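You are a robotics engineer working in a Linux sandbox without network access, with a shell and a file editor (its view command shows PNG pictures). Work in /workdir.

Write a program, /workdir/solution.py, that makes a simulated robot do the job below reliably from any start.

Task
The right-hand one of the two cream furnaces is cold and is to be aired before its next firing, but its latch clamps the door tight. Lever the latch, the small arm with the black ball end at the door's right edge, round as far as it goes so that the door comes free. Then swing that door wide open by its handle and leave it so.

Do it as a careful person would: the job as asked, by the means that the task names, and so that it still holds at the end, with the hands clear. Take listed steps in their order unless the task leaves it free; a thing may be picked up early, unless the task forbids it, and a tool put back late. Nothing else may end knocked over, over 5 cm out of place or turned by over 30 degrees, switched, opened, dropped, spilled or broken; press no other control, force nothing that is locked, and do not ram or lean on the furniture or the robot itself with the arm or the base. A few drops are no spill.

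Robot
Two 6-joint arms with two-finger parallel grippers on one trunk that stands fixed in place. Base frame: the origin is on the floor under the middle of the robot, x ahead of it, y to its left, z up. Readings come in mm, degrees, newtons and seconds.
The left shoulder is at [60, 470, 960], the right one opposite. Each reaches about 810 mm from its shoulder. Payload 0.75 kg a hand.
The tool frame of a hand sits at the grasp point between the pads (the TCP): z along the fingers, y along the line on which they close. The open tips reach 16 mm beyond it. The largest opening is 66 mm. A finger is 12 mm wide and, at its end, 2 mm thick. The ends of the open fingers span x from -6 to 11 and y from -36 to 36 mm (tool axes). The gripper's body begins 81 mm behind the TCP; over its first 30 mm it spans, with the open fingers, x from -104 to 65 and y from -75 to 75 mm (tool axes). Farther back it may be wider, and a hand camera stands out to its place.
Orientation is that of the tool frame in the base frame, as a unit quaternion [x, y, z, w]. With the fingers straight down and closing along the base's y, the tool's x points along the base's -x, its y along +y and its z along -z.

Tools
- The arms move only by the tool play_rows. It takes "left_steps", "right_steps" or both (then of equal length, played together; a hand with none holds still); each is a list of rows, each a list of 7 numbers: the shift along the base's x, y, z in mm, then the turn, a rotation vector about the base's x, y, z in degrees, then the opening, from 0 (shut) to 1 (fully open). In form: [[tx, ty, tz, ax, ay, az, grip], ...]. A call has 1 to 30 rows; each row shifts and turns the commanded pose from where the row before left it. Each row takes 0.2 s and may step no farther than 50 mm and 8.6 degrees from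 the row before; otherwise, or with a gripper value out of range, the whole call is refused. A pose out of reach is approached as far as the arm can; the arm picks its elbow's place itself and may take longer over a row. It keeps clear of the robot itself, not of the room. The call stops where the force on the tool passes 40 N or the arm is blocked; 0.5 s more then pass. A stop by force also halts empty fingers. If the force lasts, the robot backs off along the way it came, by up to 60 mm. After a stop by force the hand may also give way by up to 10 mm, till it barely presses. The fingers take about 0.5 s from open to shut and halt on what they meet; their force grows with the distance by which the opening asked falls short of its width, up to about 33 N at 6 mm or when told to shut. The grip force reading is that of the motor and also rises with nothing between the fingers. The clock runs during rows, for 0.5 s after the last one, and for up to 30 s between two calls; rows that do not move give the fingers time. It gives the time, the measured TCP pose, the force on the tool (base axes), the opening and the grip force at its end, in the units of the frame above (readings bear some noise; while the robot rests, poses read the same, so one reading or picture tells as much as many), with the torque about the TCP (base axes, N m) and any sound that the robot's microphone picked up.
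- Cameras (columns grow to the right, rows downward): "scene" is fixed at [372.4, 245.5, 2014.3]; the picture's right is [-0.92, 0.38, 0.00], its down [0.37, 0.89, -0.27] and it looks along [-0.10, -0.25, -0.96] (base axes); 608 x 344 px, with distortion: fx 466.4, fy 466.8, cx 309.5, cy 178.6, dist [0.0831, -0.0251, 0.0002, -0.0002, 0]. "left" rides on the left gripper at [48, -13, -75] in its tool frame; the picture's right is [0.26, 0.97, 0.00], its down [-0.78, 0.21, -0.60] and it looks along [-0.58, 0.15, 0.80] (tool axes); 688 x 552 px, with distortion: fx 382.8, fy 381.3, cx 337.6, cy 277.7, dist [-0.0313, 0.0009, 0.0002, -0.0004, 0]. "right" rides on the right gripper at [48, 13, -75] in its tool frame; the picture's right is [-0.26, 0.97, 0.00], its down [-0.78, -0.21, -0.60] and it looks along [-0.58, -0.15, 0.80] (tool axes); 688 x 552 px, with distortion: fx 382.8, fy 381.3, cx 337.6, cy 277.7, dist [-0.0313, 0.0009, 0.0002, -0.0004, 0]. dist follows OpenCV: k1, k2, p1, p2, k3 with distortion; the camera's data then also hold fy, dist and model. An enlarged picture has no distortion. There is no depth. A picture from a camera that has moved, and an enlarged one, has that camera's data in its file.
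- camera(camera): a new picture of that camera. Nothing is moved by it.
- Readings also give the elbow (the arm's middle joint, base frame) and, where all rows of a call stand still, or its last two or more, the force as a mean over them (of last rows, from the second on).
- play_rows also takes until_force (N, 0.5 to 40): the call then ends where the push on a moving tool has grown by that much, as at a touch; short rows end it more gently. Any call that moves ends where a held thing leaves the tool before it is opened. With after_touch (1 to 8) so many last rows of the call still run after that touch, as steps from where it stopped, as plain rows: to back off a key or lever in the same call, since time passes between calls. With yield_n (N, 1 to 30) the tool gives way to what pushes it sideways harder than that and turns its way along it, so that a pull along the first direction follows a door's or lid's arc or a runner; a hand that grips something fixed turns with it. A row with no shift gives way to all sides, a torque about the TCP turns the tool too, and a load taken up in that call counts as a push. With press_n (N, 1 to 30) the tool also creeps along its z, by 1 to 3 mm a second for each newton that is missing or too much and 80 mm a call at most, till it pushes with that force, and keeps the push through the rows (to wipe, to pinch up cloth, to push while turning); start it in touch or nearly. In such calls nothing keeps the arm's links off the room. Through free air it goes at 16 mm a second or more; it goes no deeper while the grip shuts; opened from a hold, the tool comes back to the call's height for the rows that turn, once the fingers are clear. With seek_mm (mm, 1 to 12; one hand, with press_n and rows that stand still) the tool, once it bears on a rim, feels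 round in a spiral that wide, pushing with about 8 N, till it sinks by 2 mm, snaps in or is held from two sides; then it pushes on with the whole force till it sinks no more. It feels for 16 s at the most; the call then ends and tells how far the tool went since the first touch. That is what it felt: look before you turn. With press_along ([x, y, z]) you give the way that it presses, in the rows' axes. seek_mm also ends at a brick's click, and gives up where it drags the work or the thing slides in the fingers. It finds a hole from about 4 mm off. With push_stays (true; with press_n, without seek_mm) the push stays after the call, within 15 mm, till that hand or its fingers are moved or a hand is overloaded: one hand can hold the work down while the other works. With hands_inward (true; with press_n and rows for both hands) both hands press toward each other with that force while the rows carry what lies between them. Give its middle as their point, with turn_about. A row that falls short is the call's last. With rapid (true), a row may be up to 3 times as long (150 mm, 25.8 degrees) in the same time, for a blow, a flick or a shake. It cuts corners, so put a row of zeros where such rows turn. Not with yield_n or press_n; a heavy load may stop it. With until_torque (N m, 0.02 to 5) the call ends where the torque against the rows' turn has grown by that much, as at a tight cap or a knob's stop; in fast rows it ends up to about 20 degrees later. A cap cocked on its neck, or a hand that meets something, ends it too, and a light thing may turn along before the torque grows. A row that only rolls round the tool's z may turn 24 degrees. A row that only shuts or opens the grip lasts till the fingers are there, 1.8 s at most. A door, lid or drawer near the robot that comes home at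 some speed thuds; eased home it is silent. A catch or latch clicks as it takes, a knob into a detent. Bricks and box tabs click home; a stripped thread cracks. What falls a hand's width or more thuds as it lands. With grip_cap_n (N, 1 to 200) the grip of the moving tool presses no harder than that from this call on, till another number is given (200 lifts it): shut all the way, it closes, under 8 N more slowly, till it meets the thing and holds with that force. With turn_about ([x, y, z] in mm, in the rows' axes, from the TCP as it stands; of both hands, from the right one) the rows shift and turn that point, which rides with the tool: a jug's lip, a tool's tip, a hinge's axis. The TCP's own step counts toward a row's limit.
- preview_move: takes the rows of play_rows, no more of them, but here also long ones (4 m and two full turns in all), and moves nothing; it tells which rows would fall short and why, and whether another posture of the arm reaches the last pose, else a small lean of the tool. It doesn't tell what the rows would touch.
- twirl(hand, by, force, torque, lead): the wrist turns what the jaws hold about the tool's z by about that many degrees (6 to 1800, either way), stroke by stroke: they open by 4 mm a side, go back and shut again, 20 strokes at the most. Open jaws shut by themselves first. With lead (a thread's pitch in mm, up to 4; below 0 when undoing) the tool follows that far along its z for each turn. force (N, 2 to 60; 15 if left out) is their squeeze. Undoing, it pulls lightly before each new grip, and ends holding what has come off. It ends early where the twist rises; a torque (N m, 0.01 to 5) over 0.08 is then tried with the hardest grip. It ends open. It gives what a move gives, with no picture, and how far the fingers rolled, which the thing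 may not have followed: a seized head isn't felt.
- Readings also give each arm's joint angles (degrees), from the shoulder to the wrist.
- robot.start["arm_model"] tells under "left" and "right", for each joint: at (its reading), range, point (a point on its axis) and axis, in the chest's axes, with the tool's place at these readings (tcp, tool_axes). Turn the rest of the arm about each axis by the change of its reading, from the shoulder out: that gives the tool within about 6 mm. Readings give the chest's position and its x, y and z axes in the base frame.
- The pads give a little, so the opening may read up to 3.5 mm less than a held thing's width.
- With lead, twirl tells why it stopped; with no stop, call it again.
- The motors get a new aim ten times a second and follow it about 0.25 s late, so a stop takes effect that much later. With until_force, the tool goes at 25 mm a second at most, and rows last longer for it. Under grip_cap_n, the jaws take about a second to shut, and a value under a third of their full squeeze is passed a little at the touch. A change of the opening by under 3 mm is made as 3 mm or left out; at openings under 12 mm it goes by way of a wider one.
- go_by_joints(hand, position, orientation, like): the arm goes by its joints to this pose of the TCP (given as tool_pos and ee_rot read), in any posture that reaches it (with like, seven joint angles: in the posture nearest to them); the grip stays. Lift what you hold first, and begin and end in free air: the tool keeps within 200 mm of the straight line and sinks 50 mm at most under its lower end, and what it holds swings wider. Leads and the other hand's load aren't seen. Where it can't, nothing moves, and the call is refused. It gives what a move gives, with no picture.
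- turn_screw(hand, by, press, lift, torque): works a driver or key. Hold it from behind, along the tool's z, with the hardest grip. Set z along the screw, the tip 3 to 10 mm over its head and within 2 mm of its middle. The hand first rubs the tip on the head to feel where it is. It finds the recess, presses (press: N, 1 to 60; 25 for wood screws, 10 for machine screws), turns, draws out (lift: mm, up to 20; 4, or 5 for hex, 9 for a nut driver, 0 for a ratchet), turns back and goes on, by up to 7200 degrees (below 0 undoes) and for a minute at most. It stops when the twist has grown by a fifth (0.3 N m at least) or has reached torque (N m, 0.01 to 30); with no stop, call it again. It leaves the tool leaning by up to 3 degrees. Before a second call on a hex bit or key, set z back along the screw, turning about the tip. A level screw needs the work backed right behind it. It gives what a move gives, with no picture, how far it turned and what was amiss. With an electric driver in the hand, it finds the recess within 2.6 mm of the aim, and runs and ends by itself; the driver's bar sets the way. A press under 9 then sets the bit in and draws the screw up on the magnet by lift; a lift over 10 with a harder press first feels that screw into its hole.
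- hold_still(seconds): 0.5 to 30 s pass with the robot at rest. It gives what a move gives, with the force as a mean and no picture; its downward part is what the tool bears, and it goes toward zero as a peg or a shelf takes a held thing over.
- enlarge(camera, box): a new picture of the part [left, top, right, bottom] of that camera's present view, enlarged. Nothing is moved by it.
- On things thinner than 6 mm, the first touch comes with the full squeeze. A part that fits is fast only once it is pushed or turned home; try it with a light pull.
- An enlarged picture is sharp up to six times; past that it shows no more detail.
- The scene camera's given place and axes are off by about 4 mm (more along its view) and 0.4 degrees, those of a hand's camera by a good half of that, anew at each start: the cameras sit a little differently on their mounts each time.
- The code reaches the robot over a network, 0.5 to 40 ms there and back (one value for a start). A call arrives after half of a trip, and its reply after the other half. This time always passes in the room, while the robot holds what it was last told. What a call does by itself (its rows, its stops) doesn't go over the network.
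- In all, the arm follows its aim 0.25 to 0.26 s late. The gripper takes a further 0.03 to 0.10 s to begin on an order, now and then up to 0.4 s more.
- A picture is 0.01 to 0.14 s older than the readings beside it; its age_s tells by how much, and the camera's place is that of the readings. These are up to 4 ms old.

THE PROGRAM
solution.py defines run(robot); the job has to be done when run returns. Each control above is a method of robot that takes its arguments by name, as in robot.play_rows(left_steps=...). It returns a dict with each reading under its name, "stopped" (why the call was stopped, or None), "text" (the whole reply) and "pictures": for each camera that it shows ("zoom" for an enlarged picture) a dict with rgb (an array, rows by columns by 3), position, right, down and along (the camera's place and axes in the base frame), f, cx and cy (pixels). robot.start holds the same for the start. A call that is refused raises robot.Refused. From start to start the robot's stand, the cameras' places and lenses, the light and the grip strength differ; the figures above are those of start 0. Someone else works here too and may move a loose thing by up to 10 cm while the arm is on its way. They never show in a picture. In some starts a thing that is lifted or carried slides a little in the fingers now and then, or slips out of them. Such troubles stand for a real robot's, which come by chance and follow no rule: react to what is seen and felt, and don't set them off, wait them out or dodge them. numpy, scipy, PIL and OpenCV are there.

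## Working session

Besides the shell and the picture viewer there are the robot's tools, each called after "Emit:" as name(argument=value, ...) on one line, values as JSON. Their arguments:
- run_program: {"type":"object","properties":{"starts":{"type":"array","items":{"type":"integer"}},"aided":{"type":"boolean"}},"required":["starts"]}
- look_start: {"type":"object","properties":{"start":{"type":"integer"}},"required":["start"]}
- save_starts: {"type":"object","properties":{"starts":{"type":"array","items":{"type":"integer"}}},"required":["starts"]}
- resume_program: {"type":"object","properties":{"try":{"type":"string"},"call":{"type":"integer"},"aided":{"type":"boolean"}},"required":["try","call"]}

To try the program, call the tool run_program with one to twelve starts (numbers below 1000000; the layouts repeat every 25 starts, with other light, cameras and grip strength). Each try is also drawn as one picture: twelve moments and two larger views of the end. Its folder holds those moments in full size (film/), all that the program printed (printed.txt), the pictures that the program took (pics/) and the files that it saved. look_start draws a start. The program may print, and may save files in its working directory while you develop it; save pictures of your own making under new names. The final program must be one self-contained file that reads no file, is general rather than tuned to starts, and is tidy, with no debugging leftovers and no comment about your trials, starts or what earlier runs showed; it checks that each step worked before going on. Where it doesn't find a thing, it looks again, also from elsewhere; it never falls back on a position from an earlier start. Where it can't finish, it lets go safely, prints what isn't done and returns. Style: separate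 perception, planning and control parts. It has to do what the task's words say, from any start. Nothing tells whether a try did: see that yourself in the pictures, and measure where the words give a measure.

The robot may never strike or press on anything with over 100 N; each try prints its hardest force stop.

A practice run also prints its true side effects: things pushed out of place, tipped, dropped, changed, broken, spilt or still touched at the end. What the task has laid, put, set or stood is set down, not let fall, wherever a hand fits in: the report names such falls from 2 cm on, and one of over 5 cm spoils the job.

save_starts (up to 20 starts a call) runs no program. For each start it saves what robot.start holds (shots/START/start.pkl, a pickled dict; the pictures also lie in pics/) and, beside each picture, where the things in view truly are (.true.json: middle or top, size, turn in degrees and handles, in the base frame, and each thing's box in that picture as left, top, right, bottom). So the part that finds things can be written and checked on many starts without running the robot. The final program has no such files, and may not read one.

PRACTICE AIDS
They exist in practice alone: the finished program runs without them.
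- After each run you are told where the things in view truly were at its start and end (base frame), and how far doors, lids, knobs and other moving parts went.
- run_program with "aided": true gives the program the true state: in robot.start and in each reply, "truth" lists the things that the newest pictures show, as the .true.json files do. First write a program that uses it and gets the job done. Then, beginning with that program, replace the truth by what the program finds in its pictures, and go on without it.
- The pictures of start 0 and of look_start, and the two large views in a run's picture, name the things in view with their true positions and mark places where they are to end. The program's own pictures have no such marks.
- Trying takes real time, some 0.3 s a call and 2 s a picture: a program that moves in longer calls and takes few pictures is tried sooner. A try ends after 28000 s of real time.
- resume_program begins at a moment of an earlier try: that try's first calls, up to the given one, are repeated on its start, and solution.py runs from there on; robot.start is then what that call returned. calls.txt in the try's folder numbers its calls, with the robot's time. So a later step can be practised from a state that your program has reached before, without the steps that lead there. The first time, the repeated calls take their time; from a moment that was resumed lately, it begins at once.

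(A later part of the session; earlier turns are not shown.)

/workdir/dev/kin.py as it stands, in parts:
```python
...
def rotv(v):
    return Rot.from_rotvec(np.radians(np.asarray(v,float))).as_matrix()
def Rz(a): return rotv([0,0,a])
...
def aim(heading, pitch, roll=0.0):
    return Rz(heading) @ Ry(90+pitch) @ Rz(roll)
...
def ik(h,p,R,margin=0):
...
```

View /tmp/a.png

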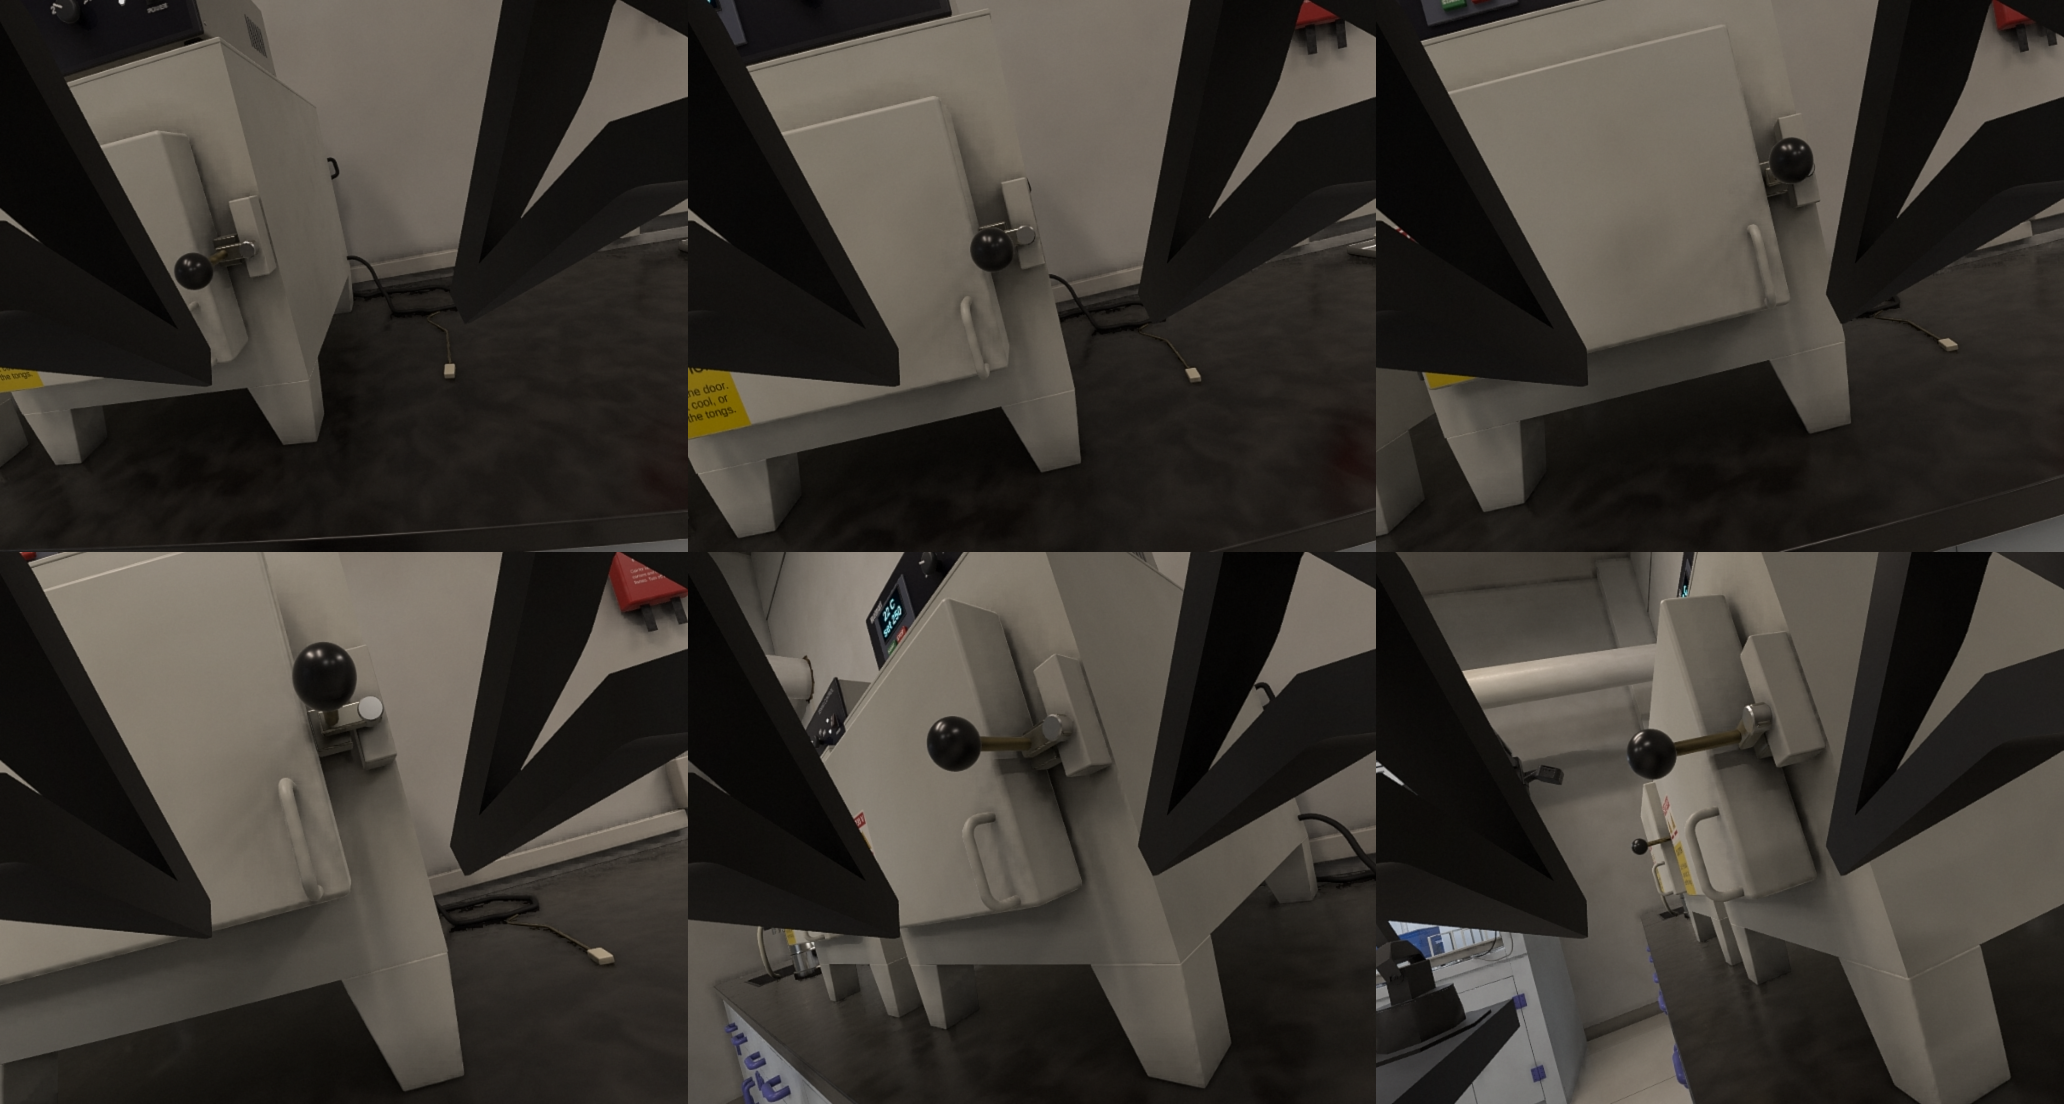

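View /tmp/b.png

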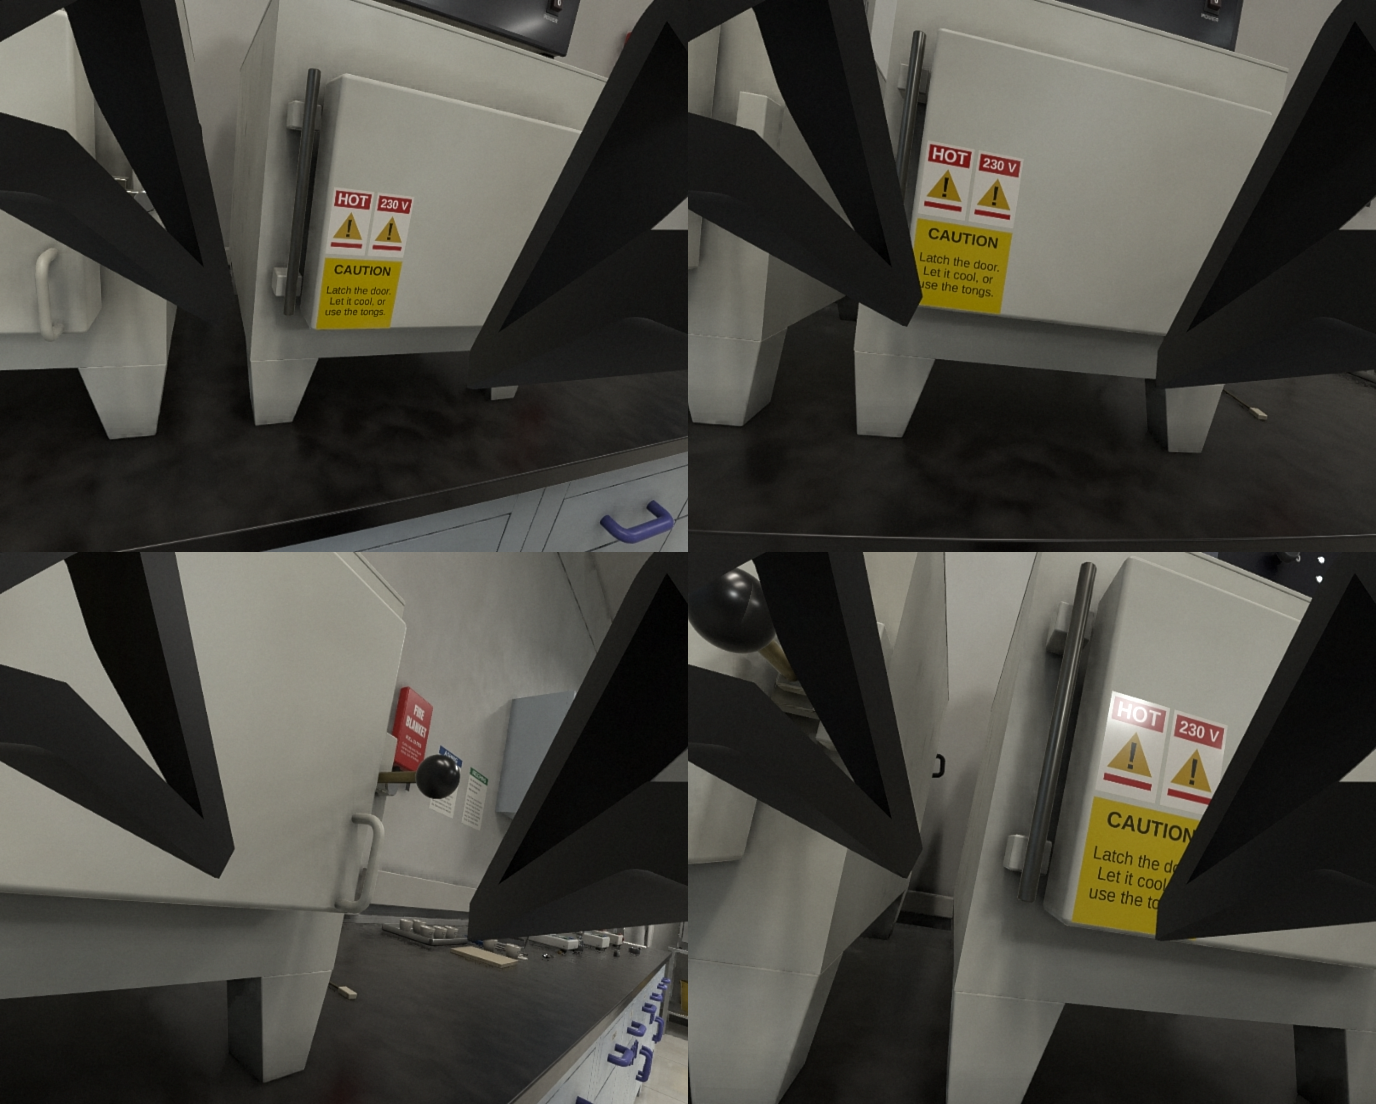

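View /workdir/runs/004_start9/pics/004_zoom.png

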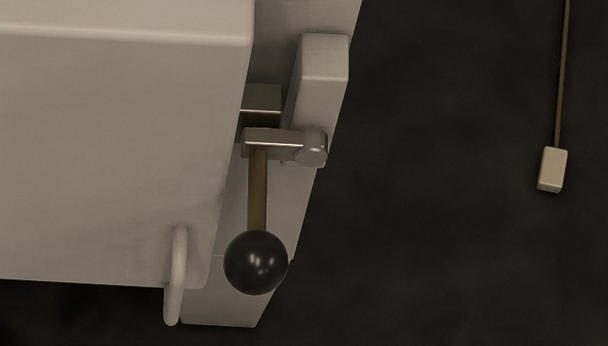

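```bash
cd /workdir; cat > dev/ba.py <<'E'
import json,numpy as np,cv2
from scipy.optimize import least_squares
from scipy.spatial.transform import Rotation as Rot
np.set_printoptions(precision=1,suppress=True,linewidth=200)
off={'007':(0,0),'009':(688,0),'011':(1376,0),'014':(0,552),'016':(688,552),'018':(1376,552),'026':(0,0),'028':(688,0),'030':(0,552),'032':(688,552)}
raw='''B 007 194 271 009 991 250 011 1791 160 014 324 676 016 953 744 018 1651 754 030 438 776
DTR 007 160 131 009 937 97 011 1724 26 016 946 599 018 1664 600 028 1271 112 030 404 622
DTRb 007 187 135 016 995 615 018 1723 596
DBR 009 1003 369 011 1787 303 014 346 893 016 1043 906 018 1750 897
DBRb 007 247 340 016 1082 888 018 1816 876
RBL 007 283 443 009 1042 472 011 1810 433 014 405 1091 016 1150 1078 030 264 1082
RBR 007 318 441 009 1080 463 011 1850 424 014 464 1075 016 1205 1087 030 304 1069 028 1201 452
RTL 007 247 389 009 1002 407 011 1769 361 014 342 981 016 1090 964 018 1840 957 030 259 977
RTR 007 311 381 009 1074 391 011 1843 341 014 446 953 016 1180 965 018 1908 979 030 331 970
BTR 007 220 39 009 989 11 028 1288 66
LBL 007 56 463 009 741 537 011 1483 512 026 255 425 028 857 435
LBR 007 80 463 009 776 530 011 1523 503 026 292 423 028 902 437
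LTR 007 73 408 009 767 459 011 1521 421 026 318 358 028 934 358 032 1063 1002
LTL 009 696 473 011 1445 437 026 250 361 028 854 350 032 956 993
YTL 026 325 257 028 916 218 032 1094 796
YTR 026 402 261 028 1012 232
YBR 026 390 327 028 999 313 009 750 425
YBL 026 317 329 032 1071 920
DTL 026 343 74 028 939 29 032 1132 556
PIV 007 249 250 009 1026 234 014 371 709 016 1055 727 018 1752 716
HT 016 993 819 018 1717 813 014 288 783 030 356 819
HB 016 1014 901 018 1740 893 030 339 905 014 318 893
RODT 026 314 70 028 919 32 032 1088 564
RODB 026 289 313 032 1026 900
BLKTR 007 254 195 009 1026 177 016 1062 654 018 1752 635
BLKBR 007 272 273 009 1044 265 014 394 764 016 1075 778 018 1786 767'''
cams={}
for k in off:
    h='right' if int(k)<25 else 'left'
    j=json.load(open(f'runs/004_start9/pics/{k}_{h}.json'))
    cams[k]=(np.array(j['position']),Rot.from_matrix(np.array([j['right'],j['down'],j['along']]).T).as_matrix(),j)
obs=[];names=[]
for l in raw.split('\n'):
    t=l.split();names.append(t[0])
    for i in range(1,len(t),3):
        k=t[i];j=cams[k][2];u=687-(float(t[i+1])-off[k][0]);v=551-(float(t[i+2])-off[k][1])
        K=np.array([[j['f'],0,j['cx']],[0,j['fy'],j['cy']],[0,0,1]])
        obs.append((len(names)-1,k,cv2.undistortPoints(np.array([[[u,v]]]),K,np.array(j['dist'],float))[0,0]))
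ks=list(off);X0=[]
for i in range(len(names)):
    A=np.zeros((3,3));b=np.zeros(3)
    for n,k,xy in obs:
        if n==i:
            d=cams[k][1]@np.r_[xy,1];d/=np.linalg.norm(d);M=np.eye(3)-np.outer(d,d);A+=M;b+=M@cams[k][0]
    X0.append(np.linalg.solve(A,b))
def res(x):
    C=x[:60].reshape(10,6);X=x[60:].reshape(-1,3);P=dict(zip(names,X));r=[]
    for n,k,xy in obs:
        c=C[ks.index(k)];R=Rot.from_rotvec(np.radians(c[3:])).as_matrix()@cams[k][1]
        p=R.T@(X[n]-cams[k][0]-c[:3]);r+=list((p[:2]/p[2]-xy)*382)
    r+=list(C.ravel()/30)
    r+=list((P['B']-[526,-126,1066])*3)+list((P['PIV'][1:]-[-153,1066]))+list(P['RODT'][:2]-[596,245])+list(P['RODB'][:2]-[596,245])
    for ax,g in [(0,'RTL RTR LTR LTL BTR'),(2,'RTL RTR LTR LTL'),(2,'RBL RBR LBL LBR'),(1,'RTR BTR'),(0,'YTL YTR YBL YBR')]:
        g=g.split();r+=[2*(P[a][ax]-P[g[0]][ax]) for a in g[1:]]
    r.append(P['RBL'][2]-788)
    return np.array(r)
s=least_squares(res,np.r_[np.zeros(60),np.ravel(X0)],loss='soft_l1')
print('rms',np.sqrt(np.mean(s.fun[:2*len(obs)]**2)))
for k,c in zip(ks,s.x[:60].reshape(10,6)): print(k,c,'cam axes',cams[k][1].T@c[3:])
for n,X in zip(names,s.x[60:].reshape(-1,3)): print(n,X)
import pickle;pickle.dump({k:(cams[k][0]+c[:3],Rot.from_rotvec(np.radians(c[3:])).as_matrix()@cams[k][1],cams[k][2]) for k,c in zip(ks,s.x[:60].reshape(10,6))},open('dev/ba.pkl','wb'))
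E
python dev/ba.py
```

```text
rms 1.4831573384645276
007 [-1.7  2.7  2.1  2.8  0.2 -2.2] cam axes [-0.6 -1.3  3.3]
009 [-2.8  1.1  1.4  3.3  0.6 -1.6] cam axes [ 0.4 -1.1  3.5]
011 [-4.6  2.9 -0.5  3.2  0.8 -1.8] cam axes [ 0.5 -1.6  3.3]
014 [-4.3  3.2 -1.3  3.5  0.9 -1.5] cam axes [ 0.4 -1.9  3.4]
016 [-4.9  2.9  2.2  2.5  2.5 -1.7] cam axes [-0.5 -1.9  3.4]
018 [ 0.3 -2.5 -1.4  1.3  2.7 -0. ] cam axes [-0.6 -0.1  3. ]
026 [ 1.8  2.9 -2.   1.2  0.  -1.7] cam axes [ 0.7 -1.2  1.5]
028 [ 4.2  2.1  1.   1.9  0.2 -0.2] cam axes [0.5 0.  1.9]
030 [ 5.4 -0.8  2.3  1.  -1.4  0.6] cam axes [-0.4  0.4  1.7]
032 [ 6.3  6.   3.9  1.7 -0.2 -0.7] cam axes [ 0.3 -0.8  1.6]
B [ 526.  -125.9 1066. ]
DTR [ 572.9 -107.6 1194.3]
DTRb [ 622.9 -106.9 1193.5]
DBR [ 569.3 -106.4  951.3]
DBRb [ 623.6 -106.1  950.2]
RBL [ 631.5 -109.   787.6]
RBR [ 631.8 -155.   787.6]
RTL [632.  -82.9 880.4]
RTR [ 632.  -166.1  880.4]
BTR [ 632.  -166.2 1276. ]
LBL [631.9 264.4 787.4]
LBR [630.2 217.  787.6]
LTR [632.3 192.8 880.4]
LTL [631.7 276.4 880.7]
YTL [ 566.4  221.8 1029.7]
YTR [ 566.5  136.9 1029.8]
YBR [566.4 137.3 953.6]
YBL [566.4 222.2 954.2]
DTL [ 572.1  223.8 1192.5]
PIV [ 593.2 -153.7 1066.3]
HT [ 567.5  -90.2 1021.5]
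HB [566.3 -90.2 956.3]
RODT [ 595.9  244.9 1196.2]
RODB [596.  244.7 958.1]
BLKTR [ 606.9 -166.5 1116.8]
BLKBR [ 601.6 -161.  1026.8]
```

```bash
cd /workdir; cat > dev/tri.py <<'E'
import pickle,numpy as np,cv2
np.set_printoptions(precision=1,suppress=True)
def ray(s,u,v):
    j=pickle.load(open(f'shots/{s}/start.pkl','rb'))['pictures']['scene']
    K=np.array([[j['f'],0,j['cx']],[0,j['fy'],j['cy']],[0,0,1]])
    xy=cv2.undistortPoints(np.array([[[u,v]]],float),K,np.array(j['dist'],float))[0,0]
    d=xy[0]*j['right']+xy[1]*j['down']+j['along'];return j['position'],d/np.linalg.norm(d)
def tri(*o):
    A=np.zeros((3,3));b=np.zeros(3)
    for s,u,v in o:
        c,d=ray(s,u,v);M=np.eye(3)-np.outer(d,d);A+=M;b+=M@c
    return np.linalg.solve(A,b)
def onz(s,u,v,z):
    c,d=ray(s,u,v);return c+d*(z-c[2])/d[2]
P=tri((0,476,137),(4,317,77),(7,267,74),(11,118,168),(12,160,194),(10,452,166),(13,487,173),(5,266,60));print('pole',P)
z=P[2]
for s,u,v in [(2,98,184),(2,57,334),(2,512,210),(1,71,192),(1,524,308),(7,35,195),(7,492,200),(4,124,24)]: print(onz(s,u,v,z))
print('pole width',onz(7,259,74,z),onz(7,275,74,z))
E
python dev/tri.py; python -c "
import cv2,numpy as np
a=[cv2.resize(cv2.imread(f'/workdir/shots/{s}/pics/000_scene.png'),None,fx=1.6,fy=1.6,interpolation=cv2.INTER_CUBIC) for s in (2,7,22,19)]
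im=np.vstack([np.hstack(a[:2]),np.hstack(a[2:])]);cv2.imwrite('/tmp/a.png',(255*(im/255)**0.6).astype(np.uint8))"
```

```text
pole [-197.3   -1.4  852.8]
[163.5 581.8 852.8]
[-242.1  580.9  852.8]
[ 186.8 -606.1  852.8]
[164.2 593.1 852.8]
[ 168.  -594.3  852.8]
[ 170.  -592.8  852.8]
[200.  594.3 852.8]
[-219.1 -596.2  852.8]
pole width [-204.2  -27.4  852.8] [-203.8   20.   852.8]
```

View /tmp/a.png

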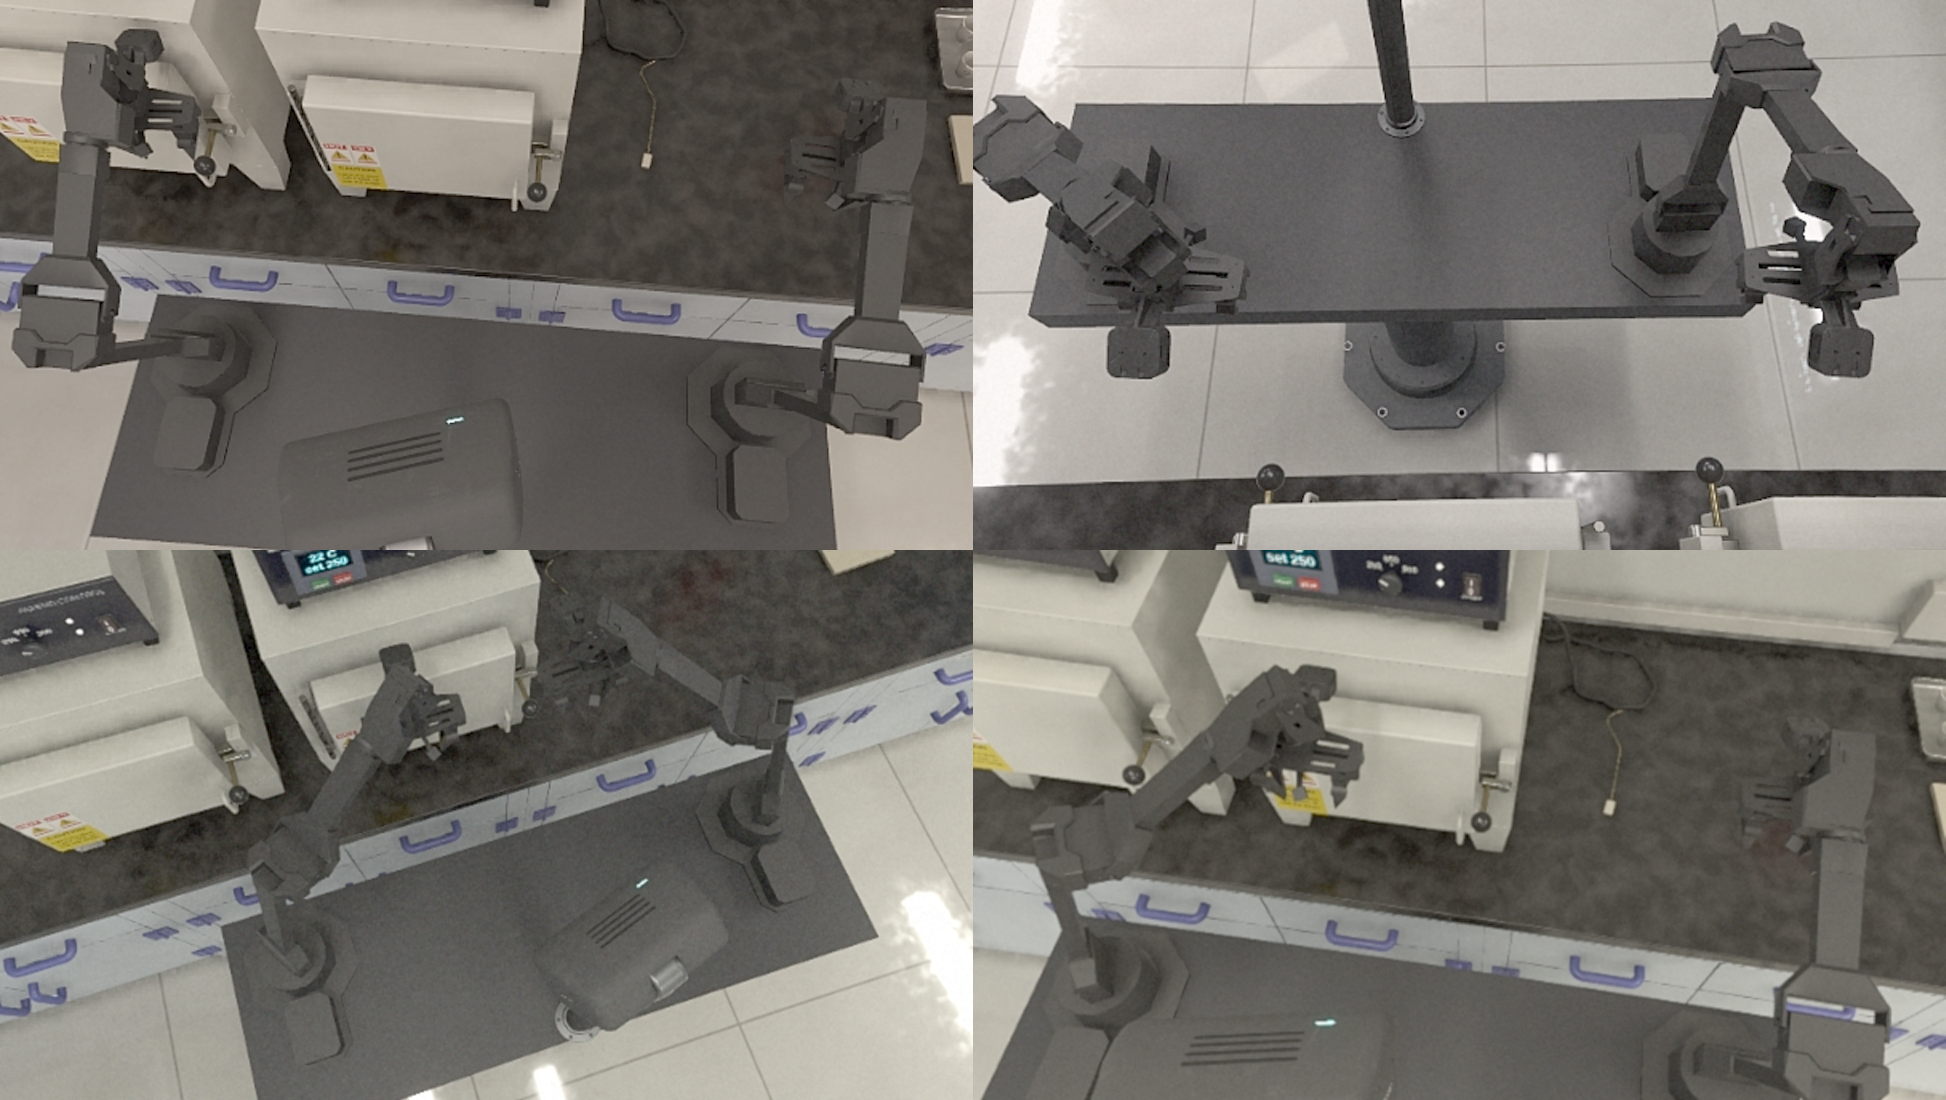

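```bash
cd /workdir && cat > dev/ctl.py <<'E'
import pickle
class H:
    def __init__(s,robot,h):
        s.robot=robot;s.h=h;s.r=robot.start;s.cp=s.p.copy();s.cR=s.R.copy();s.g=1.0
    @property
    def p(s): return np.array(s.r[s.h+'_tool_pos'])
    @property
    def R(s): return Rot.from_quat(s.r[s.h+'_ee_rot']).as_matrix()
    @property
    def q(s): return np.array(s.r[s.h+'_joint angles'])
    def show(s,tag):
        T={t['name']:t for t in s.r.get('truth',[])}
        print(tag,'t',s.r['clock'],'p',s.p,'err',s.p-s.cp,'rerr',np.degrees(Rot.from_matrix(s.R@s.cR.T).as_rotvec()),'F',s.r[s.h+'_contact_force'],'T',s.r[s.h+'_ft_torque'],'gap',s.r[s.h+'_finger_gap'],s.r[s.h+'_grasp_force'],'q',s.q.round(),s.r['stopped'],
              'L',T.get('right furnace latch',{}).get('now'),'D',T.get('right furnace door',{}).get('now'))
    def go(s,p,R,like=None):
        sol=ik(s.h,p,R);ref=s.q if like is None else np.array(like)
        q=min(sol,key=lambda q:np.abs(q-ref).sum())
        s.r=s.robot.go_by_joints(hand=s.h,position=list(map(float,p)),orientation=Rot.from_matrix(R).as_quat().tolist(),like=q.tolist())
        s.cp=np.array(p,float);s.cR=R;s.show('go')
    def path(s,poses,g=None,step=15,astep=6,hold=0,tag='path',**kw):
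        if g is not None: s.g=g
        rows=[]
        for p,R in poses:
            d=np.array(p)-s.cp;w=np.degrees(Rot.from_matrix(R@s.cR.T).as_rotvec())
            n=max(1,int(np.ceil(np.linalg.norm(d)/step)),int(np.ceil(np.linalg.norm(w)/astep)))
            rows+=[[*map(float,d/n),*map(float,w/n),float(s.g)]]*n;s.cp=np.array(p,float);s.cR=R
        rows+=[[0,0,0,0,0,0,float(s.g)]]*hold
        for i in range(0,len(rows),30):
            s.r=s.robot.play_rows(**{s.h+'_steps':rows[i:i+30]},**kw);s.show(tag)
    def settle(s,p,R,n=3):
        for _ in range(n):
            e=np.array(p)-s.p;w=Rot.from_matrix(R@s.R.T).as_rotvec()
            if np.linalg.norm(e)<2: break
            s.path([(s.cp+0.8*e,Rot.from_rotvec(0.5*w).as_matrix()@s.cR)],tag='settle')
        print('   resid',np.array(p)-s.p)
E
cat > dev/ex2.py <<'E'
def run(robot):
    T={t['name']:t for t in robot.start['truth']}
    piv=np.array(T['right furnace latch']['pivot']);ball=np.array(T['right furnace latch']['handles'][0])
    hinge=np.array(T['right furnace door']['pivot']);hd=np.array(T['right furnace door']['handles'][0])
    r=H(robot,'right');l=H(robot,'left')
    r.go(ball+[-130,-100,30],aim(20,50))
    print(r.r['text'])
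    r.path([],hold=2,tag='zero');print(r.r['text'],r.r['pictures'].keys())
    r.path([],hold=2,tag='zero')
    R0=aim(0,0,-20)
    for a in (0,60,120): print([q for q in ik('right',ball,aim(0,0,-20+a))])
    r.go(ball+[-70,0,0],R0)
    r.settle(ball+[-70,0,0],R0)
    r.path([(r.cp+[68,0,0],r.cR)])
    r.settle(ball,R0)
    r.path([],g=0,hold=4,tag='grip')
    p0=r.cp.copy();Rc=r.cR.copy();c=p0+[0,-27,0]
    for a0 in range(0,140,20):
        r.path([(c+rotv([a,0,0])@(p0-c),rotv([a,0,0])@Rc) for a in np.arange(a0+5,a0+21,5)],tag=f'turn{a0+20}')
    print(r.r['text'])
    r.path([],g=1,hold=4,tag='open')
    r.path([(r.cp+[-70,0,0],r.cR)])
    R0=aim(5,15)
    r.go(hd-70*R0[:,2],R0)
    r.path([],g=0.55,hold=2)
    r.settle(hd-70*R0[:,2],R0)
    r.path([(r.cp+70*R0[:,2],r.cR)])
    r.settle(hd,R0)
    r.path([],g=0,hold=4,tag='grip')
    off=r.cp-r.p;p0=r.p;Rc=r.cR
    for a0 in range(0,50,10):
        r.path([(hinge+Rz(-a)@(p0-hinge)+off,Rz(-a*0.2)@Rc) for a in np.arange(a0+2,a0+11,2)],tag=f'door{a0+10}')
    r.path([],g=0.4,hold=4,tag='open')
    r.path([(r.cp-70*r.cR[:,2],r.cR)])
    r.path([],g=1,hold=10,tag='open')
E
cat dev/kin.py dev/ctl.py dev/ex2.py > solution.py
```

```text
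(no output)
```

Emit:
run_program(starts=[9], aided=true)

```text
start 9: the program ran to its end; ended at 46 s after 35 calls; force stops 3, the hardest at 58 N; side effects: furnace2 latch was not taken as far as it goes; furnace2 door was not taken as far as it goes; picture: runs/005_start9/film.png
truly, at the start (base frame, mm): right furnace latch middle [552.0, -131.0, 1066.0], turned to -0.0 degrees (shut 0.0, open 120.0); right furnace door middle [596.0, 58.0, 1073.0], turned to 0.0 degrees (shut 0.0, open 110.0); left furnace latch middle [552.0, 403.0, 1066.0], turned to -0.0 degrees (shut 0.0, open 120.0); left furnace door middle [596.0, 592.0, 1073.0], turned to 0.0 degrees (shut 0.0, open 110.0)
truly, at the end (base frame, mm): right furnace latch middle [552.0, -131.0, 1066.0], turned to 0.6 degrees (shut 0.0, open 120.0); right furnace door middle [596.0, 58.0, 1073.0], turned to 0.0 degrees (shut 0.0, open 110.0); left furnace latch middle [552.0, 403.0, 1066.0], turned to -0.0 degrees (shut 0.0, open 120.0); left furnace door middle [596.0, 592.0, 1073.0], turned to 0.0 degrees (shut 0.0, open 110.0)
truly, parts that move: right furnace latch turns from 0 (shut) to 120 (open) degrees: -0 at the start, -0 to 0.6 on the way, 0.6 at the end; right furnace door turns from 0 (shut) to 110 (open) degrees: 0 at the start, 0 to 0.5 on the way, 0 at the end; left furnace latch turns from 0 (shut) to 120 (open) degrees: -0 at the start, -0 to -0 on the way, -0 at the end; left furnace door turns from 0 (shut) to 110 (open) degrees: 0 at the start, 0 to 0 on the way, 0 at the end
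[-0.6  1.1 -0.2] F [-13.5, -13.8, 2.0] T [0.01, -0.03, -0.38] gap 36.7 0.0 q [ 51.  30.   0.  89. -98.  45. 117.] None L 0.6 D 0.0
settle t 30.4 p [543.3 -89.6 990.1] err [ -2.1  -1.9 -10.1] rerr [-0.6  1.2 -0.1] F [-13.0, -13.0, 0.9] T [0.02, -0.06, -0.34] gap 36.7 0.1 q [ 51.  30.   0.  89. -98.  45. 117.] None L 0.6 D 0.0
   resid [-1.3 -0.4 -0.1]
grip t 31.9 p [545.1 -92.9 990.1] err [ -0.3  -5.2 -10.1] rerr [-0.9  1.1 -0.7] F [-13.2, -14.1, 2.8] T [0.04, 0.14, -0.17] gap 7.7 26.1 q [ 51.  30.   0.  89. -98.  45. 116.] None L 0.6 D -0.0
door10 t 33.0 p [540.  -92.8 990.6] err [ 52.5 -19.   -9.6] rerr [-0.7  0.1  0.5] F [12.0, 5.9, -1.1] T [-0.09, -0.1, -0.5] gap 7.9 25.8 q [ 52.  30.   0.  89. -99.  47. 118.] stopped in row 4 (right hand): the force on the tool passed its limit at 58 N (the readings are from after the stop); the commanded pose is now the measured one L 0.6 D 0.5
door20 t 34.1 p [539.1 -92.8 991.2] err [106.2 -42.8  -9. ] rerr [-2.1 -0.2  2.7] F [2.7, -0.5, -1.9] T [-0.2, -0.16, -0.37] gap 8.4 25.8 q [ 52.  30.   0.  89. -99.  48. 117.] stopped in row 3 (right hand): the force on the tool passed its limit at 57 N (the readings are from after the stop); the commanded pose is now the measured one L 0.6 D 0.1
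door30 t 36.1 p [489.3 -63.1 995.4] err [106.  -46.1  -4.8] rerr [-1.1 -0.4  2.4] F [1.4, 2.0, 0.3] T [-0.03, 0.0, 0.12] gap 0.0 20.3 q [ 60.  31.   0.  89. -93.  56. 116.] stopped in row 5 (right hand): the held thing left the tool; the commanded pose is now the measured one L 0.6 D 0.0
door40 t 37.7 p [ 446.1  -24.2 1000.6] err [106.  -48.2   0.4] rerr [-0.9 -0.6  2.5] F [-7.8, -18.3, 0.5] T [0.08, 0.05, 0.32] gap 0.0 20.9 q [ 67.  34.   0.  82. -87.  64. 112.] None L 0.6 D 0.0
door50 t 39.2 p [411.2  22.4 999.9] err [106.5 -49.6  -0.3] rerr [-0.9 -0.6  2.8] F [-4.9, -23.3, -0.3] T [0.06, -0.05, 0.35] gap 0.0 21.5 q [ 73.  41.   0.  69. -82.  71. 107.] None L 0.6 D 0.0
open t 40.7 p [411.5  22.7 998.4] err [106.8 -49.3  -1.8] rerr [-1.1 -0.7  2.7] F [-6.1, -22.5, 0.9] T [0.18, 0.29, 0.28] gap 26.0 0.0 q [ 73.  41.   0.  69. -82.  72. 107.] None L 0.6 D 0.0
path t 42.2 p [346.7  34.8 999.3] err [109.7 -42.7 -17.7] rerr [-2.5 -0.5  2.6] F [5.8, 24.5, -4.0] T [0.07, -0.01, 0.36] gap 26.0 0.1 q [ 80.  41.   0.  70. -80.  79. 107.] None L 0.6 D 0.0
open t 45.8 p [346.   34.  998.8] err [109.  -43.5 -18.2] rerr [-2.5 -0.3  2.5] F [-0.5, -2.2, -1.5] T [0.02, -0.11, 0.09] gap 66.0 0.0 q [ 80.  41.   0.  70. -80.  79. 107.] None L 0.6 D 0.0
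```

```bash
cd /workdir/runs/005_start9; grep -v -E '^(left|chest)' printed.txt | cut -c1-260 | head -80; ls pics
```

```text
go t 1.9 p [ 395.7 -227.4 1096.3] err [-0.3 -1.4  0.3] rerr [ 0.   0.4 -0.4] F [1.3, 1.0, 7.9] T [-0.17, 0.32, -0.12] gap 66.0 0.1 q [ 43. -12.   0. 105. -19.  51.  30.] None L -0.0 D 0.0
clock: 1.9
right_tool_pos: [395.7, -227.4, 1096.3]
right_ee_rot: [-0.16, 0.927, 0.059, 0.334]
right_contact_force: [1.3, 1.0, 7.9]
right_ft_torque: [-0.17, 0.32, -0.12]
right_finger_gap: 66.0
right_grasp_force: 0.1
right_joint angles: [42.7, -12.3, 0.0, 105.3, -18.6, 51.1, 30.1]
right_elbow: [56.1, -474.0, 1266.0]
zero t 2.8 p [ 395.7 -227.1 1096.3] err [-0.3 -1.1  0.3] rerr [ 0.   0.2 -0.2] F [0.9, 0.2, 8.3] T [-0.19, 0.34, -0.08] gap 66.0 0.0 q [ 43. -12.   0. 105. -19.  51.  30.] None L -0.0 D 0.0
clock: 2.8
right_tool_pos: [395.7, -227.1, 1096.3]
right_ee_rot: [-0.161, 0.926, 0.059, 0.335]
right_contact_force: [0.9, 0.2, 8.3]
right_mean force: [1.77, 0.37, 8.1]
right_ft_torque: [-0.19, 0.34, -0.08]
right_finger_gap: 66.0
right_grasp_force: 0.0
right_joint angles: [42.8, -12.3, 0.0, 105.4, -18.7, 51.1, 30.1]
right_elbow: [56.1, -474.0, 1266.0]
right joints allow a turn about the tool's z of: [140.0, -200.0]
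zero t 3.7 p [ 395.7 -227.1 1096.3] err [-0.3 -1.1  0.3] rerr [ 0.   0.2 -0.2] F [1.5, 0.4, 8.2] T [-0.21, 0.32, -0.13] gap 66.0 0.0 q [ 43. -12.   0. 105. -19.  51.  30.] None L -0.0 D 0.0
[array([  52.3,   23.2,    0. ,   95.9, -110.7,   57.7,  105.2]), array([ 52.3,  23.2,   0. ,  95.9,  69.3, -57.7, -74.8])]
[array([  52.3,   23.2,    0. ,   95.9, -110.7,   57.7,  165.2]), array([ 52.3,  23.2,   0. ,  95.9,  69.3, -57.7, -14.8])]
[array([  52.3,   23.2,    0. ,   95.9, -110.7,   57.7, -134.8]), array([ 52.3,  23.2,   0. ,  95.9,  69.3, -57.7,  45.2])]
go t 6.2 p [ 457.2 -127.4 1063. ] err [ 1.2 -1.4 -3. ] rerr [-0.   0.7 -0.3] F [1.6, 0.7, 6.2] T [0.03, 0.32, 0.23] gap 66.0 0.1 q [  60.   17.    0.  106. -106.   65.  106.] None L -0.0 D 0.0
settle t 6.9 p [ 456.8 -126.6 1063.2] err [ 1.8 -1.7 -5.2] rerr [-0.2  0.8 -0.4] F [-1.4, -5.6, 3.3] T [0.04, 0.08, 0.22] gap 66.0 0.0 q [  60.   17.    0.  106. -107.   65.  106.] None L -0.0 D 0.0
settle t 7.6 p [ 455.9 -124.7 1064. ] err [ 1.5 -0.3 -6.6] rerr [-0.5  0.8 -0.1] F [0.1, -3.0, 2.5] T [0.05, 0.16, 0.12] gap 66.0 0.0 q [  60.   17.    0.  106. -107.   65.  106.] None L -0.0 D 0.0
settle t 8.3 p [ 455.8 -124.7 1064.1] err [ 1.3  0.7 -8.1] rerr [-0.7  0.9 -0.1] F [2.2, 4.2, 2.6] T [0.07, 0.34, 0.22] gap 66.0 0.1 q [  60.   17.    0.  106. -107.   65.  106.] None L -0.0 D 0.0
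   resid [ 0.2 -1.3  1.9]
path t 9.8 p [ 519.7 -127.  1063.5] err [-2.8 -1.6 -8.7] rerr [-0.6  0.8 -0.1] F [-11.6, -13.3, 0.9] T [0.1, -0.07, -0.35] gap 66.0 0.1 q [  53.   23.    0.   97. -110.   58.  105.] None L -0.0 D 0.0
settle t 10.6 p [ 524.8 -125.2 1065.6] err [-2.7 -0.6 -8.6] rerr [-0.8  0.9 -0. ] F [-11.3, -14.2, -0.2] T [0.04, -0.17, -0.31] gap 66.0 0.1 q [  52.   23.    0.   96. -110.   58.  105.] None L -0.0 D 0.0
   resid [ 1.2 -0.8  0.4]
grip t 12.1 p [ 526. -128. 1066.] err [-1.5 -3.4 -8.2] rerr [-0.5  0.8 -0.4] F [-14.0, -10.8, 0.9] T [0.01, -0.2, -0.47] gap 33.2 25.5 q [  52.   23.    0.   96. -110.   58.  105.] None L 0.0 D 0.0
turn20 t 13.4 p [ 528.4 -127.4 1066.4] err [  0.9  -1.1 -17.1] rerr [-3.4  1.4 -0.2] F [-5.8, -9.0, -3.1] T [-0.48, -0.25, -0.23] gap 32.3 25.5 q [  52.   23.    0.   95. -110.   57.  121.] None L 0.1 D 0.0
turn40 t 14.7 p [ 530.3 -127.2 1066.7] err [  2.8   3.8 -24.9] rerr [-4.4  1.6  0.4] F [5.9, 3.1, -4.5] T [-0.49, -0.1, -0.05] gap 31.0 26.2 q [  52.   23.    0.   95. -110.   56.  140.] None L 0.2 D 0.0
turn60 t 16.2 p [ 530.5 -128.2 1068.3] err [  3.    9.9 -29.3] rerr [-4.4  1.7  0.9] F [19.5, 18.9, -6.1] T [-0.47, -0.29, -0.11] gap 30.8 26.1 q [  52.   23.    0.   95. -110.   56.  160.] None L 0.4 D 0.0
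turn80 t 17.5 p [ 530.7 -130.8 1070.5] err [  3.2  16.2 -30.3] rerr [-12.2   1.7   1.5] F [1.6, -2.7, 0.2] T [0.45, 0.03, -0.26] gap 30.8 26.2 q [  51.   22.    0.   96. -110.   55.  172.] stopped in row 4 (right hand): the force on the tool passed its limit a
turn100 t 18.4 p [ 531.  -131.1 1070.5] err [  3.5  25.2 -30.3] rerr [-30.2   1.4   1.7] F [1.3, 4.3, 0.0] T [-0.43, -0.33, -0.18] gap 30.8 25.8 q [  51.   22.    0.   96. -110.   55.  174.] None L 0.6 D 0.0
turn120 t 19.1 p [ 531.1 -131.2 1070.6] err [  3.6  33.9 -27. ] rerr [-49.9   1.2   2. ] F [-1.7, -6.4, -0.1] T [-0.39, 0.01, 0.43] gap 30.8 26.2 q [  51.   22.    0.   96. -110.   55.  174.] None L 0.6 D 0.0
turn140 t 19.8 p [ 531.1 -131.3 1070.7] err [  3.6  41.  -20.9] rerr [-69.2   1.4   2.2] F [-2.8, -6.8, -1.8] T [-0.45, -0.14, 0.23] gap 30.8 25.7 q [  51.   22.    0.   96. -109.   55.  174.] None L 0.6 D 0.0
clock: 19.8
right_tool_pos: [531.1, -131.3, 1070.7]
right_ee_rot: [0.309, 0.649, 0.302, 0.627]
right_contact_force: [-2.8, -6.8, -1.8]
right_ft_torque: [-0.45, -0.14, 0.23]
right_finger_gap: 30.8
right_grasp_force: 25.7
right_joint angles: [51.2, 22.0, 0.0, 95.6, -108.7, 55.0, 173.9]
right_elbow: [165.0, -338.9, 1215.9]
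right hand out of reach, approached as far as the arm can: row 1 (row 1: joint 6 at its end (1 is at the shoulder); short by 3.0 mm and 4.0 degrees)
right joints allow a turn about the tool's z of: [0.0, -350.0]
stops so far: 1, the hardest at 40 N
open t 21.8 p [ 531.1 -131.3 1070.7] err [  3.6  41.  -20.9] rerr [-69.3   1.5   2.1] F [0.1, -1.1, -0.1] T [-0.03, -0.1, 0.03] gap 65.8 0.0 q [  51.   22.    0.   96. -109.   55.  174.] None L 0.6 D 0.0
path t 23.3 p [ 471.4 -125.3 1067.2] err [ 13.9  47.  -24.4] rerr [-69.1   2.7   2.4] F [10.4, 15.4, -2.9] T [-0.26, 0.08, 0.38] gap 65.8 0.0 q [  58.   17.    0.  103. -104.   62.  174.] None L 0.6 D 0.0
go t 24.7 p [ 472.1  -97.7 1000.8] err [-2.5 -1.8 -7.3] rerr [-0.5  0.8 -0.2] F [-9.9, -14.2, 0.6] T [-0.1, -0.27, -0.22] gap 65.8 0.1 q [ 58.  22.   0. 101. -96.  51. 119.] None L 0.6 D 0.0
path t 25.9 p [ 472.4  -97.7 1000.4] err [-2.2 -1.8 -7.7] rerr [-0.9  0.8 -0.1] F [-10.1, -13.9, 0.9] T [-0.11, -0.28, -0.26] gap 36.7 0.1 q [ 58.  22.   0. 101. -96.  51. 118.] None L 0.6 D 0.0
settle t 26.7 p [ 473.8  -95.8 1003.6] err [ -2.6  -1.4 -10.7] rerr [-1.2  0.9  0. ] F [-8.7, -13.7, 0.9] T [0.02, 0.2, 0.07] gap 36.7 0.0 q [ 58.  22.   0. 100. -96.  51. 118.] None L 0.6 D 0.0
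settle t 27.4 p [ 474.6  -95.8 1004.1] err [ -2.5  -1.3 -13.8] rerr [-1.4  1.3  0. ] F [-7.1, -10.1, -2.6] T [-0.12, -0.21, -0.23] gap 36.7 0.0 q [ 58.  22.   0. 100. -96.  51. 118.] None L 0.6 D 0.0
settle t 28.1 p [ 475.1  -95.9 1004.4] err [ -2.   -1.3 -16.7] rerr [-1.6  1.4  0.1] F [-7.2, -8.8, -1.8] T [0.05, 0.06, -0.19] gap 36.7 0.1 q [ 58.  22.   0. 100. -96.  51. 118.] None L 0.6 D 0.0
   resid [-0.5  0.   3.7]
path t 29.6 p [540.9 -91.2 993.5] err [-3.6 -2.5 -9.5] rerr [-0.6  1.1 -0.2] F [-13.5, -13.8, 2.0] T [0.01, -0.03, -0.38] gap 36.7 0.0 q [ 51.  30.   0.  89. -98.  45. 117.] None L 0.6 D 0.0
settle t 30.4 p [543.3 -89.6 990.1] err [ -2.1  -1.9 -10.1] rerr [-0.6  1.2 -0.1] F [-13.0, -13.0, 0.9] T [0.02, -0.06, -0.34] gap 36.7 0.1 q [ 51.  30.   0.  89. -98.  45. 117.] None L 0.6 D 0.0
   resid [-1.3 -0.4 -0.1]
grip t 31.9 p [545.1 -92.9 990.1] err [ -0.3  -5.2 -10.1] rerr [-0.9  1.1 -0.7] F [-13.2, -14.1, 2.8] T [0.04, 0.14, -0.17] gap 7.7 26.1 q [ 51.  30.   0.  89. -98.  45. 116.] None L 0.6 D -0.0
door10 t 33.0 p [540.  -92.8 990.6] err [ 52.5 -19.   -9.6] rerr [-0.7  0.1  0.5] F [12.0, 5.9, -1.1] T [-0.09, -0.1, -0.5] gap 7.9 25.8 q [ 52.  30.   0.  89. -99.  47. 118.] stopped in row 4 (right hand): the force on the tool passed its limit at 58 N (the r
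door20 t 34.1 p [539.1 -92.8 991.2] err [106.2 -42.8  -9. ] rerr [-2.1 -0.2  2.7] F [2.7, -0.5, -1.9] T [-0.2, -0.16, -0.37] gap 8.4 25.8 q [ 52.  30.   0.  89. -99.  48. 117.] stopped in row 3 (right hand): the force on the tool passed its limit at 57 N (the 
door30 t 36.1 p [489.3 -63.1 995.4] err [106.  -46.1  -4.8] rerr [-1.1 -0.4  2.4] F [1.4, 2.0, 0.3] T [-0.03, 0.0, 0.12] gap 0.0 20.3 q [ 60.  31.   0.  89. -93.  56. 116.] stopped in row 5 (right hand): the held thing left the tool; the commanded pose is now 
door40 t 37.7 p [ 446.1  -24.2 1000.6] err [106.  -48.2   0.4] rerr [-0.9 -0.6  2.5] F [-7.8, -18.3, 0.5] T [0.08, 0.05, 0.32] gap 0.0 20.9 q [ 67.  34.   0.  82. -87.  64. 112.] None L 0.6 D 0.0
door50 t 39.2 p [411.2  22.4 999.9] err [106.5 -49.6  -0.3] rerr [-0.9 -0.6  2.8] F [-4.9, -23.3, -0.3] T [0.06, -0.05, 0.35] gap 0.0 21.5 q [ 73.  41.   0.  69. -82.  71. 107.] None L 0.6 D 0.0
open t 40.7 p [411.5  22.7 998.4] err [106.8 -49.3  -1.8] rerr [-1.1 -0.7  2.7] F [-6.1, -22.5, 0.9] T [0.18, 0.29, 0.28] gap 26.0 0.0 q [ 73.  41.   0.  69. -82.  72. 107.] None L 0.6 D 0.0
path t 42.2 p [346.7  34.8 999.3] err [109.7 -42.7 -17.7] rerr [-2.5 -0.5  2.6] F [5.8, 24.5, -4.0] T [0.07, -0.01, 0.36] gap 26.0 0.1 q [ 80.  41.   0.  70. -80.  79. 107.] None L 0.6 D 0.0
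open t 45.8 p [346.   34.  998.8] err [109.  -43.5 -18.2] rerr [-2.5 -0.3  2.5] F [-0.5, -2.2, -1.5] T [0.02, -0.11, 0.09] gap 66.0 0.0 q [ 80.  41.   0.  70. -80.  79. 107.] None L 0.6 D 0.0
000_left.json
000_left.png
000_right.json
000_right.png
000_scene.json
000_scene.png
```

```bash
cd /workdir && python - <<'E'
s=open('dev/ctl.py').read()
s=s.replace("    def show(s,tag):\n","    def show(s,tag):\n        LOG.append((tag,s.h,s.cp.copy(),s.cR.copy(),{k:v for k,v in s.r.items() if k!='pictures'}));pickle.dump(LOG,open('log.pkl','wb'))\n")
s=s.replace("import pickle\n","import pickle\nLOG=[]\n")
s=s.replace("s.show(tag)\n    def settle","s.show(tag)\n            if s.r['stopped']:\n                s.cp=s.p.copy();s.cR=s.R.copy();return False\n        return True\n    def settle")
s=s.replace("s.r['stopped'],\n","(s.r['stopped'] or '')[:90],\n")
open('dev/ctl.py','w').write(s)
E
cat > dev/ex2.py <<'E'
def run(robot):
    T={t['name']:t for t in robot.start['truth']}
    piv=np.array(T['right furnace latch']['pivot']);ball=np.array(T['right furnace latch']['handles'][0])
    r=H(robot,'right')
    r.go(ball+[-130,-100,30],aim(20,50))
    R0=aim(0,0,-90)
    r.go(ball+[-70,0,0],R0,like=[52,23,0,96,-110,58,35])
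    r.settle(ball+[-70,0,0],R0)
    robot.camera(camera='right')
    r.path([(r.cp+[68,0,0],r.cR)])
    r.settle(ball,R0)
    robot.camera(camera='right')
    r.path([],g=0,hold=4,tag='grip')
    robot.camera(camera='right')
    p0=r.cp.copy();Rc=r.cR.copy()
    for d in ([0,10,0],[0,-10,0],[0,0,0],[8,0,0],[-8,0,0],[0,0,0]):
        r.path([(p0+d,Rc)],hold=3,tag='probe')
    for d in range(8,100,8):
        if not r.path([(p0+[0,0,d],Rc)],hold=3,tag=f'up{d}'): break
        if [t['now'] for t in r.r['truth'] if t['name']=='right furnace latch'][0]>25: break
    robot.camera(camera='right')
    r.path([(p0+[0,0,8],Rc)],hold=3,tag='relax')
    r.path([],g=1,hold=4,tag='open')
    r.path([(r.cp+[-70,0,0],r.cR)])
E
cat dev/kin.py dev/ctl.py dev/ex2.py > solution.py
```

```text
(no output)
```

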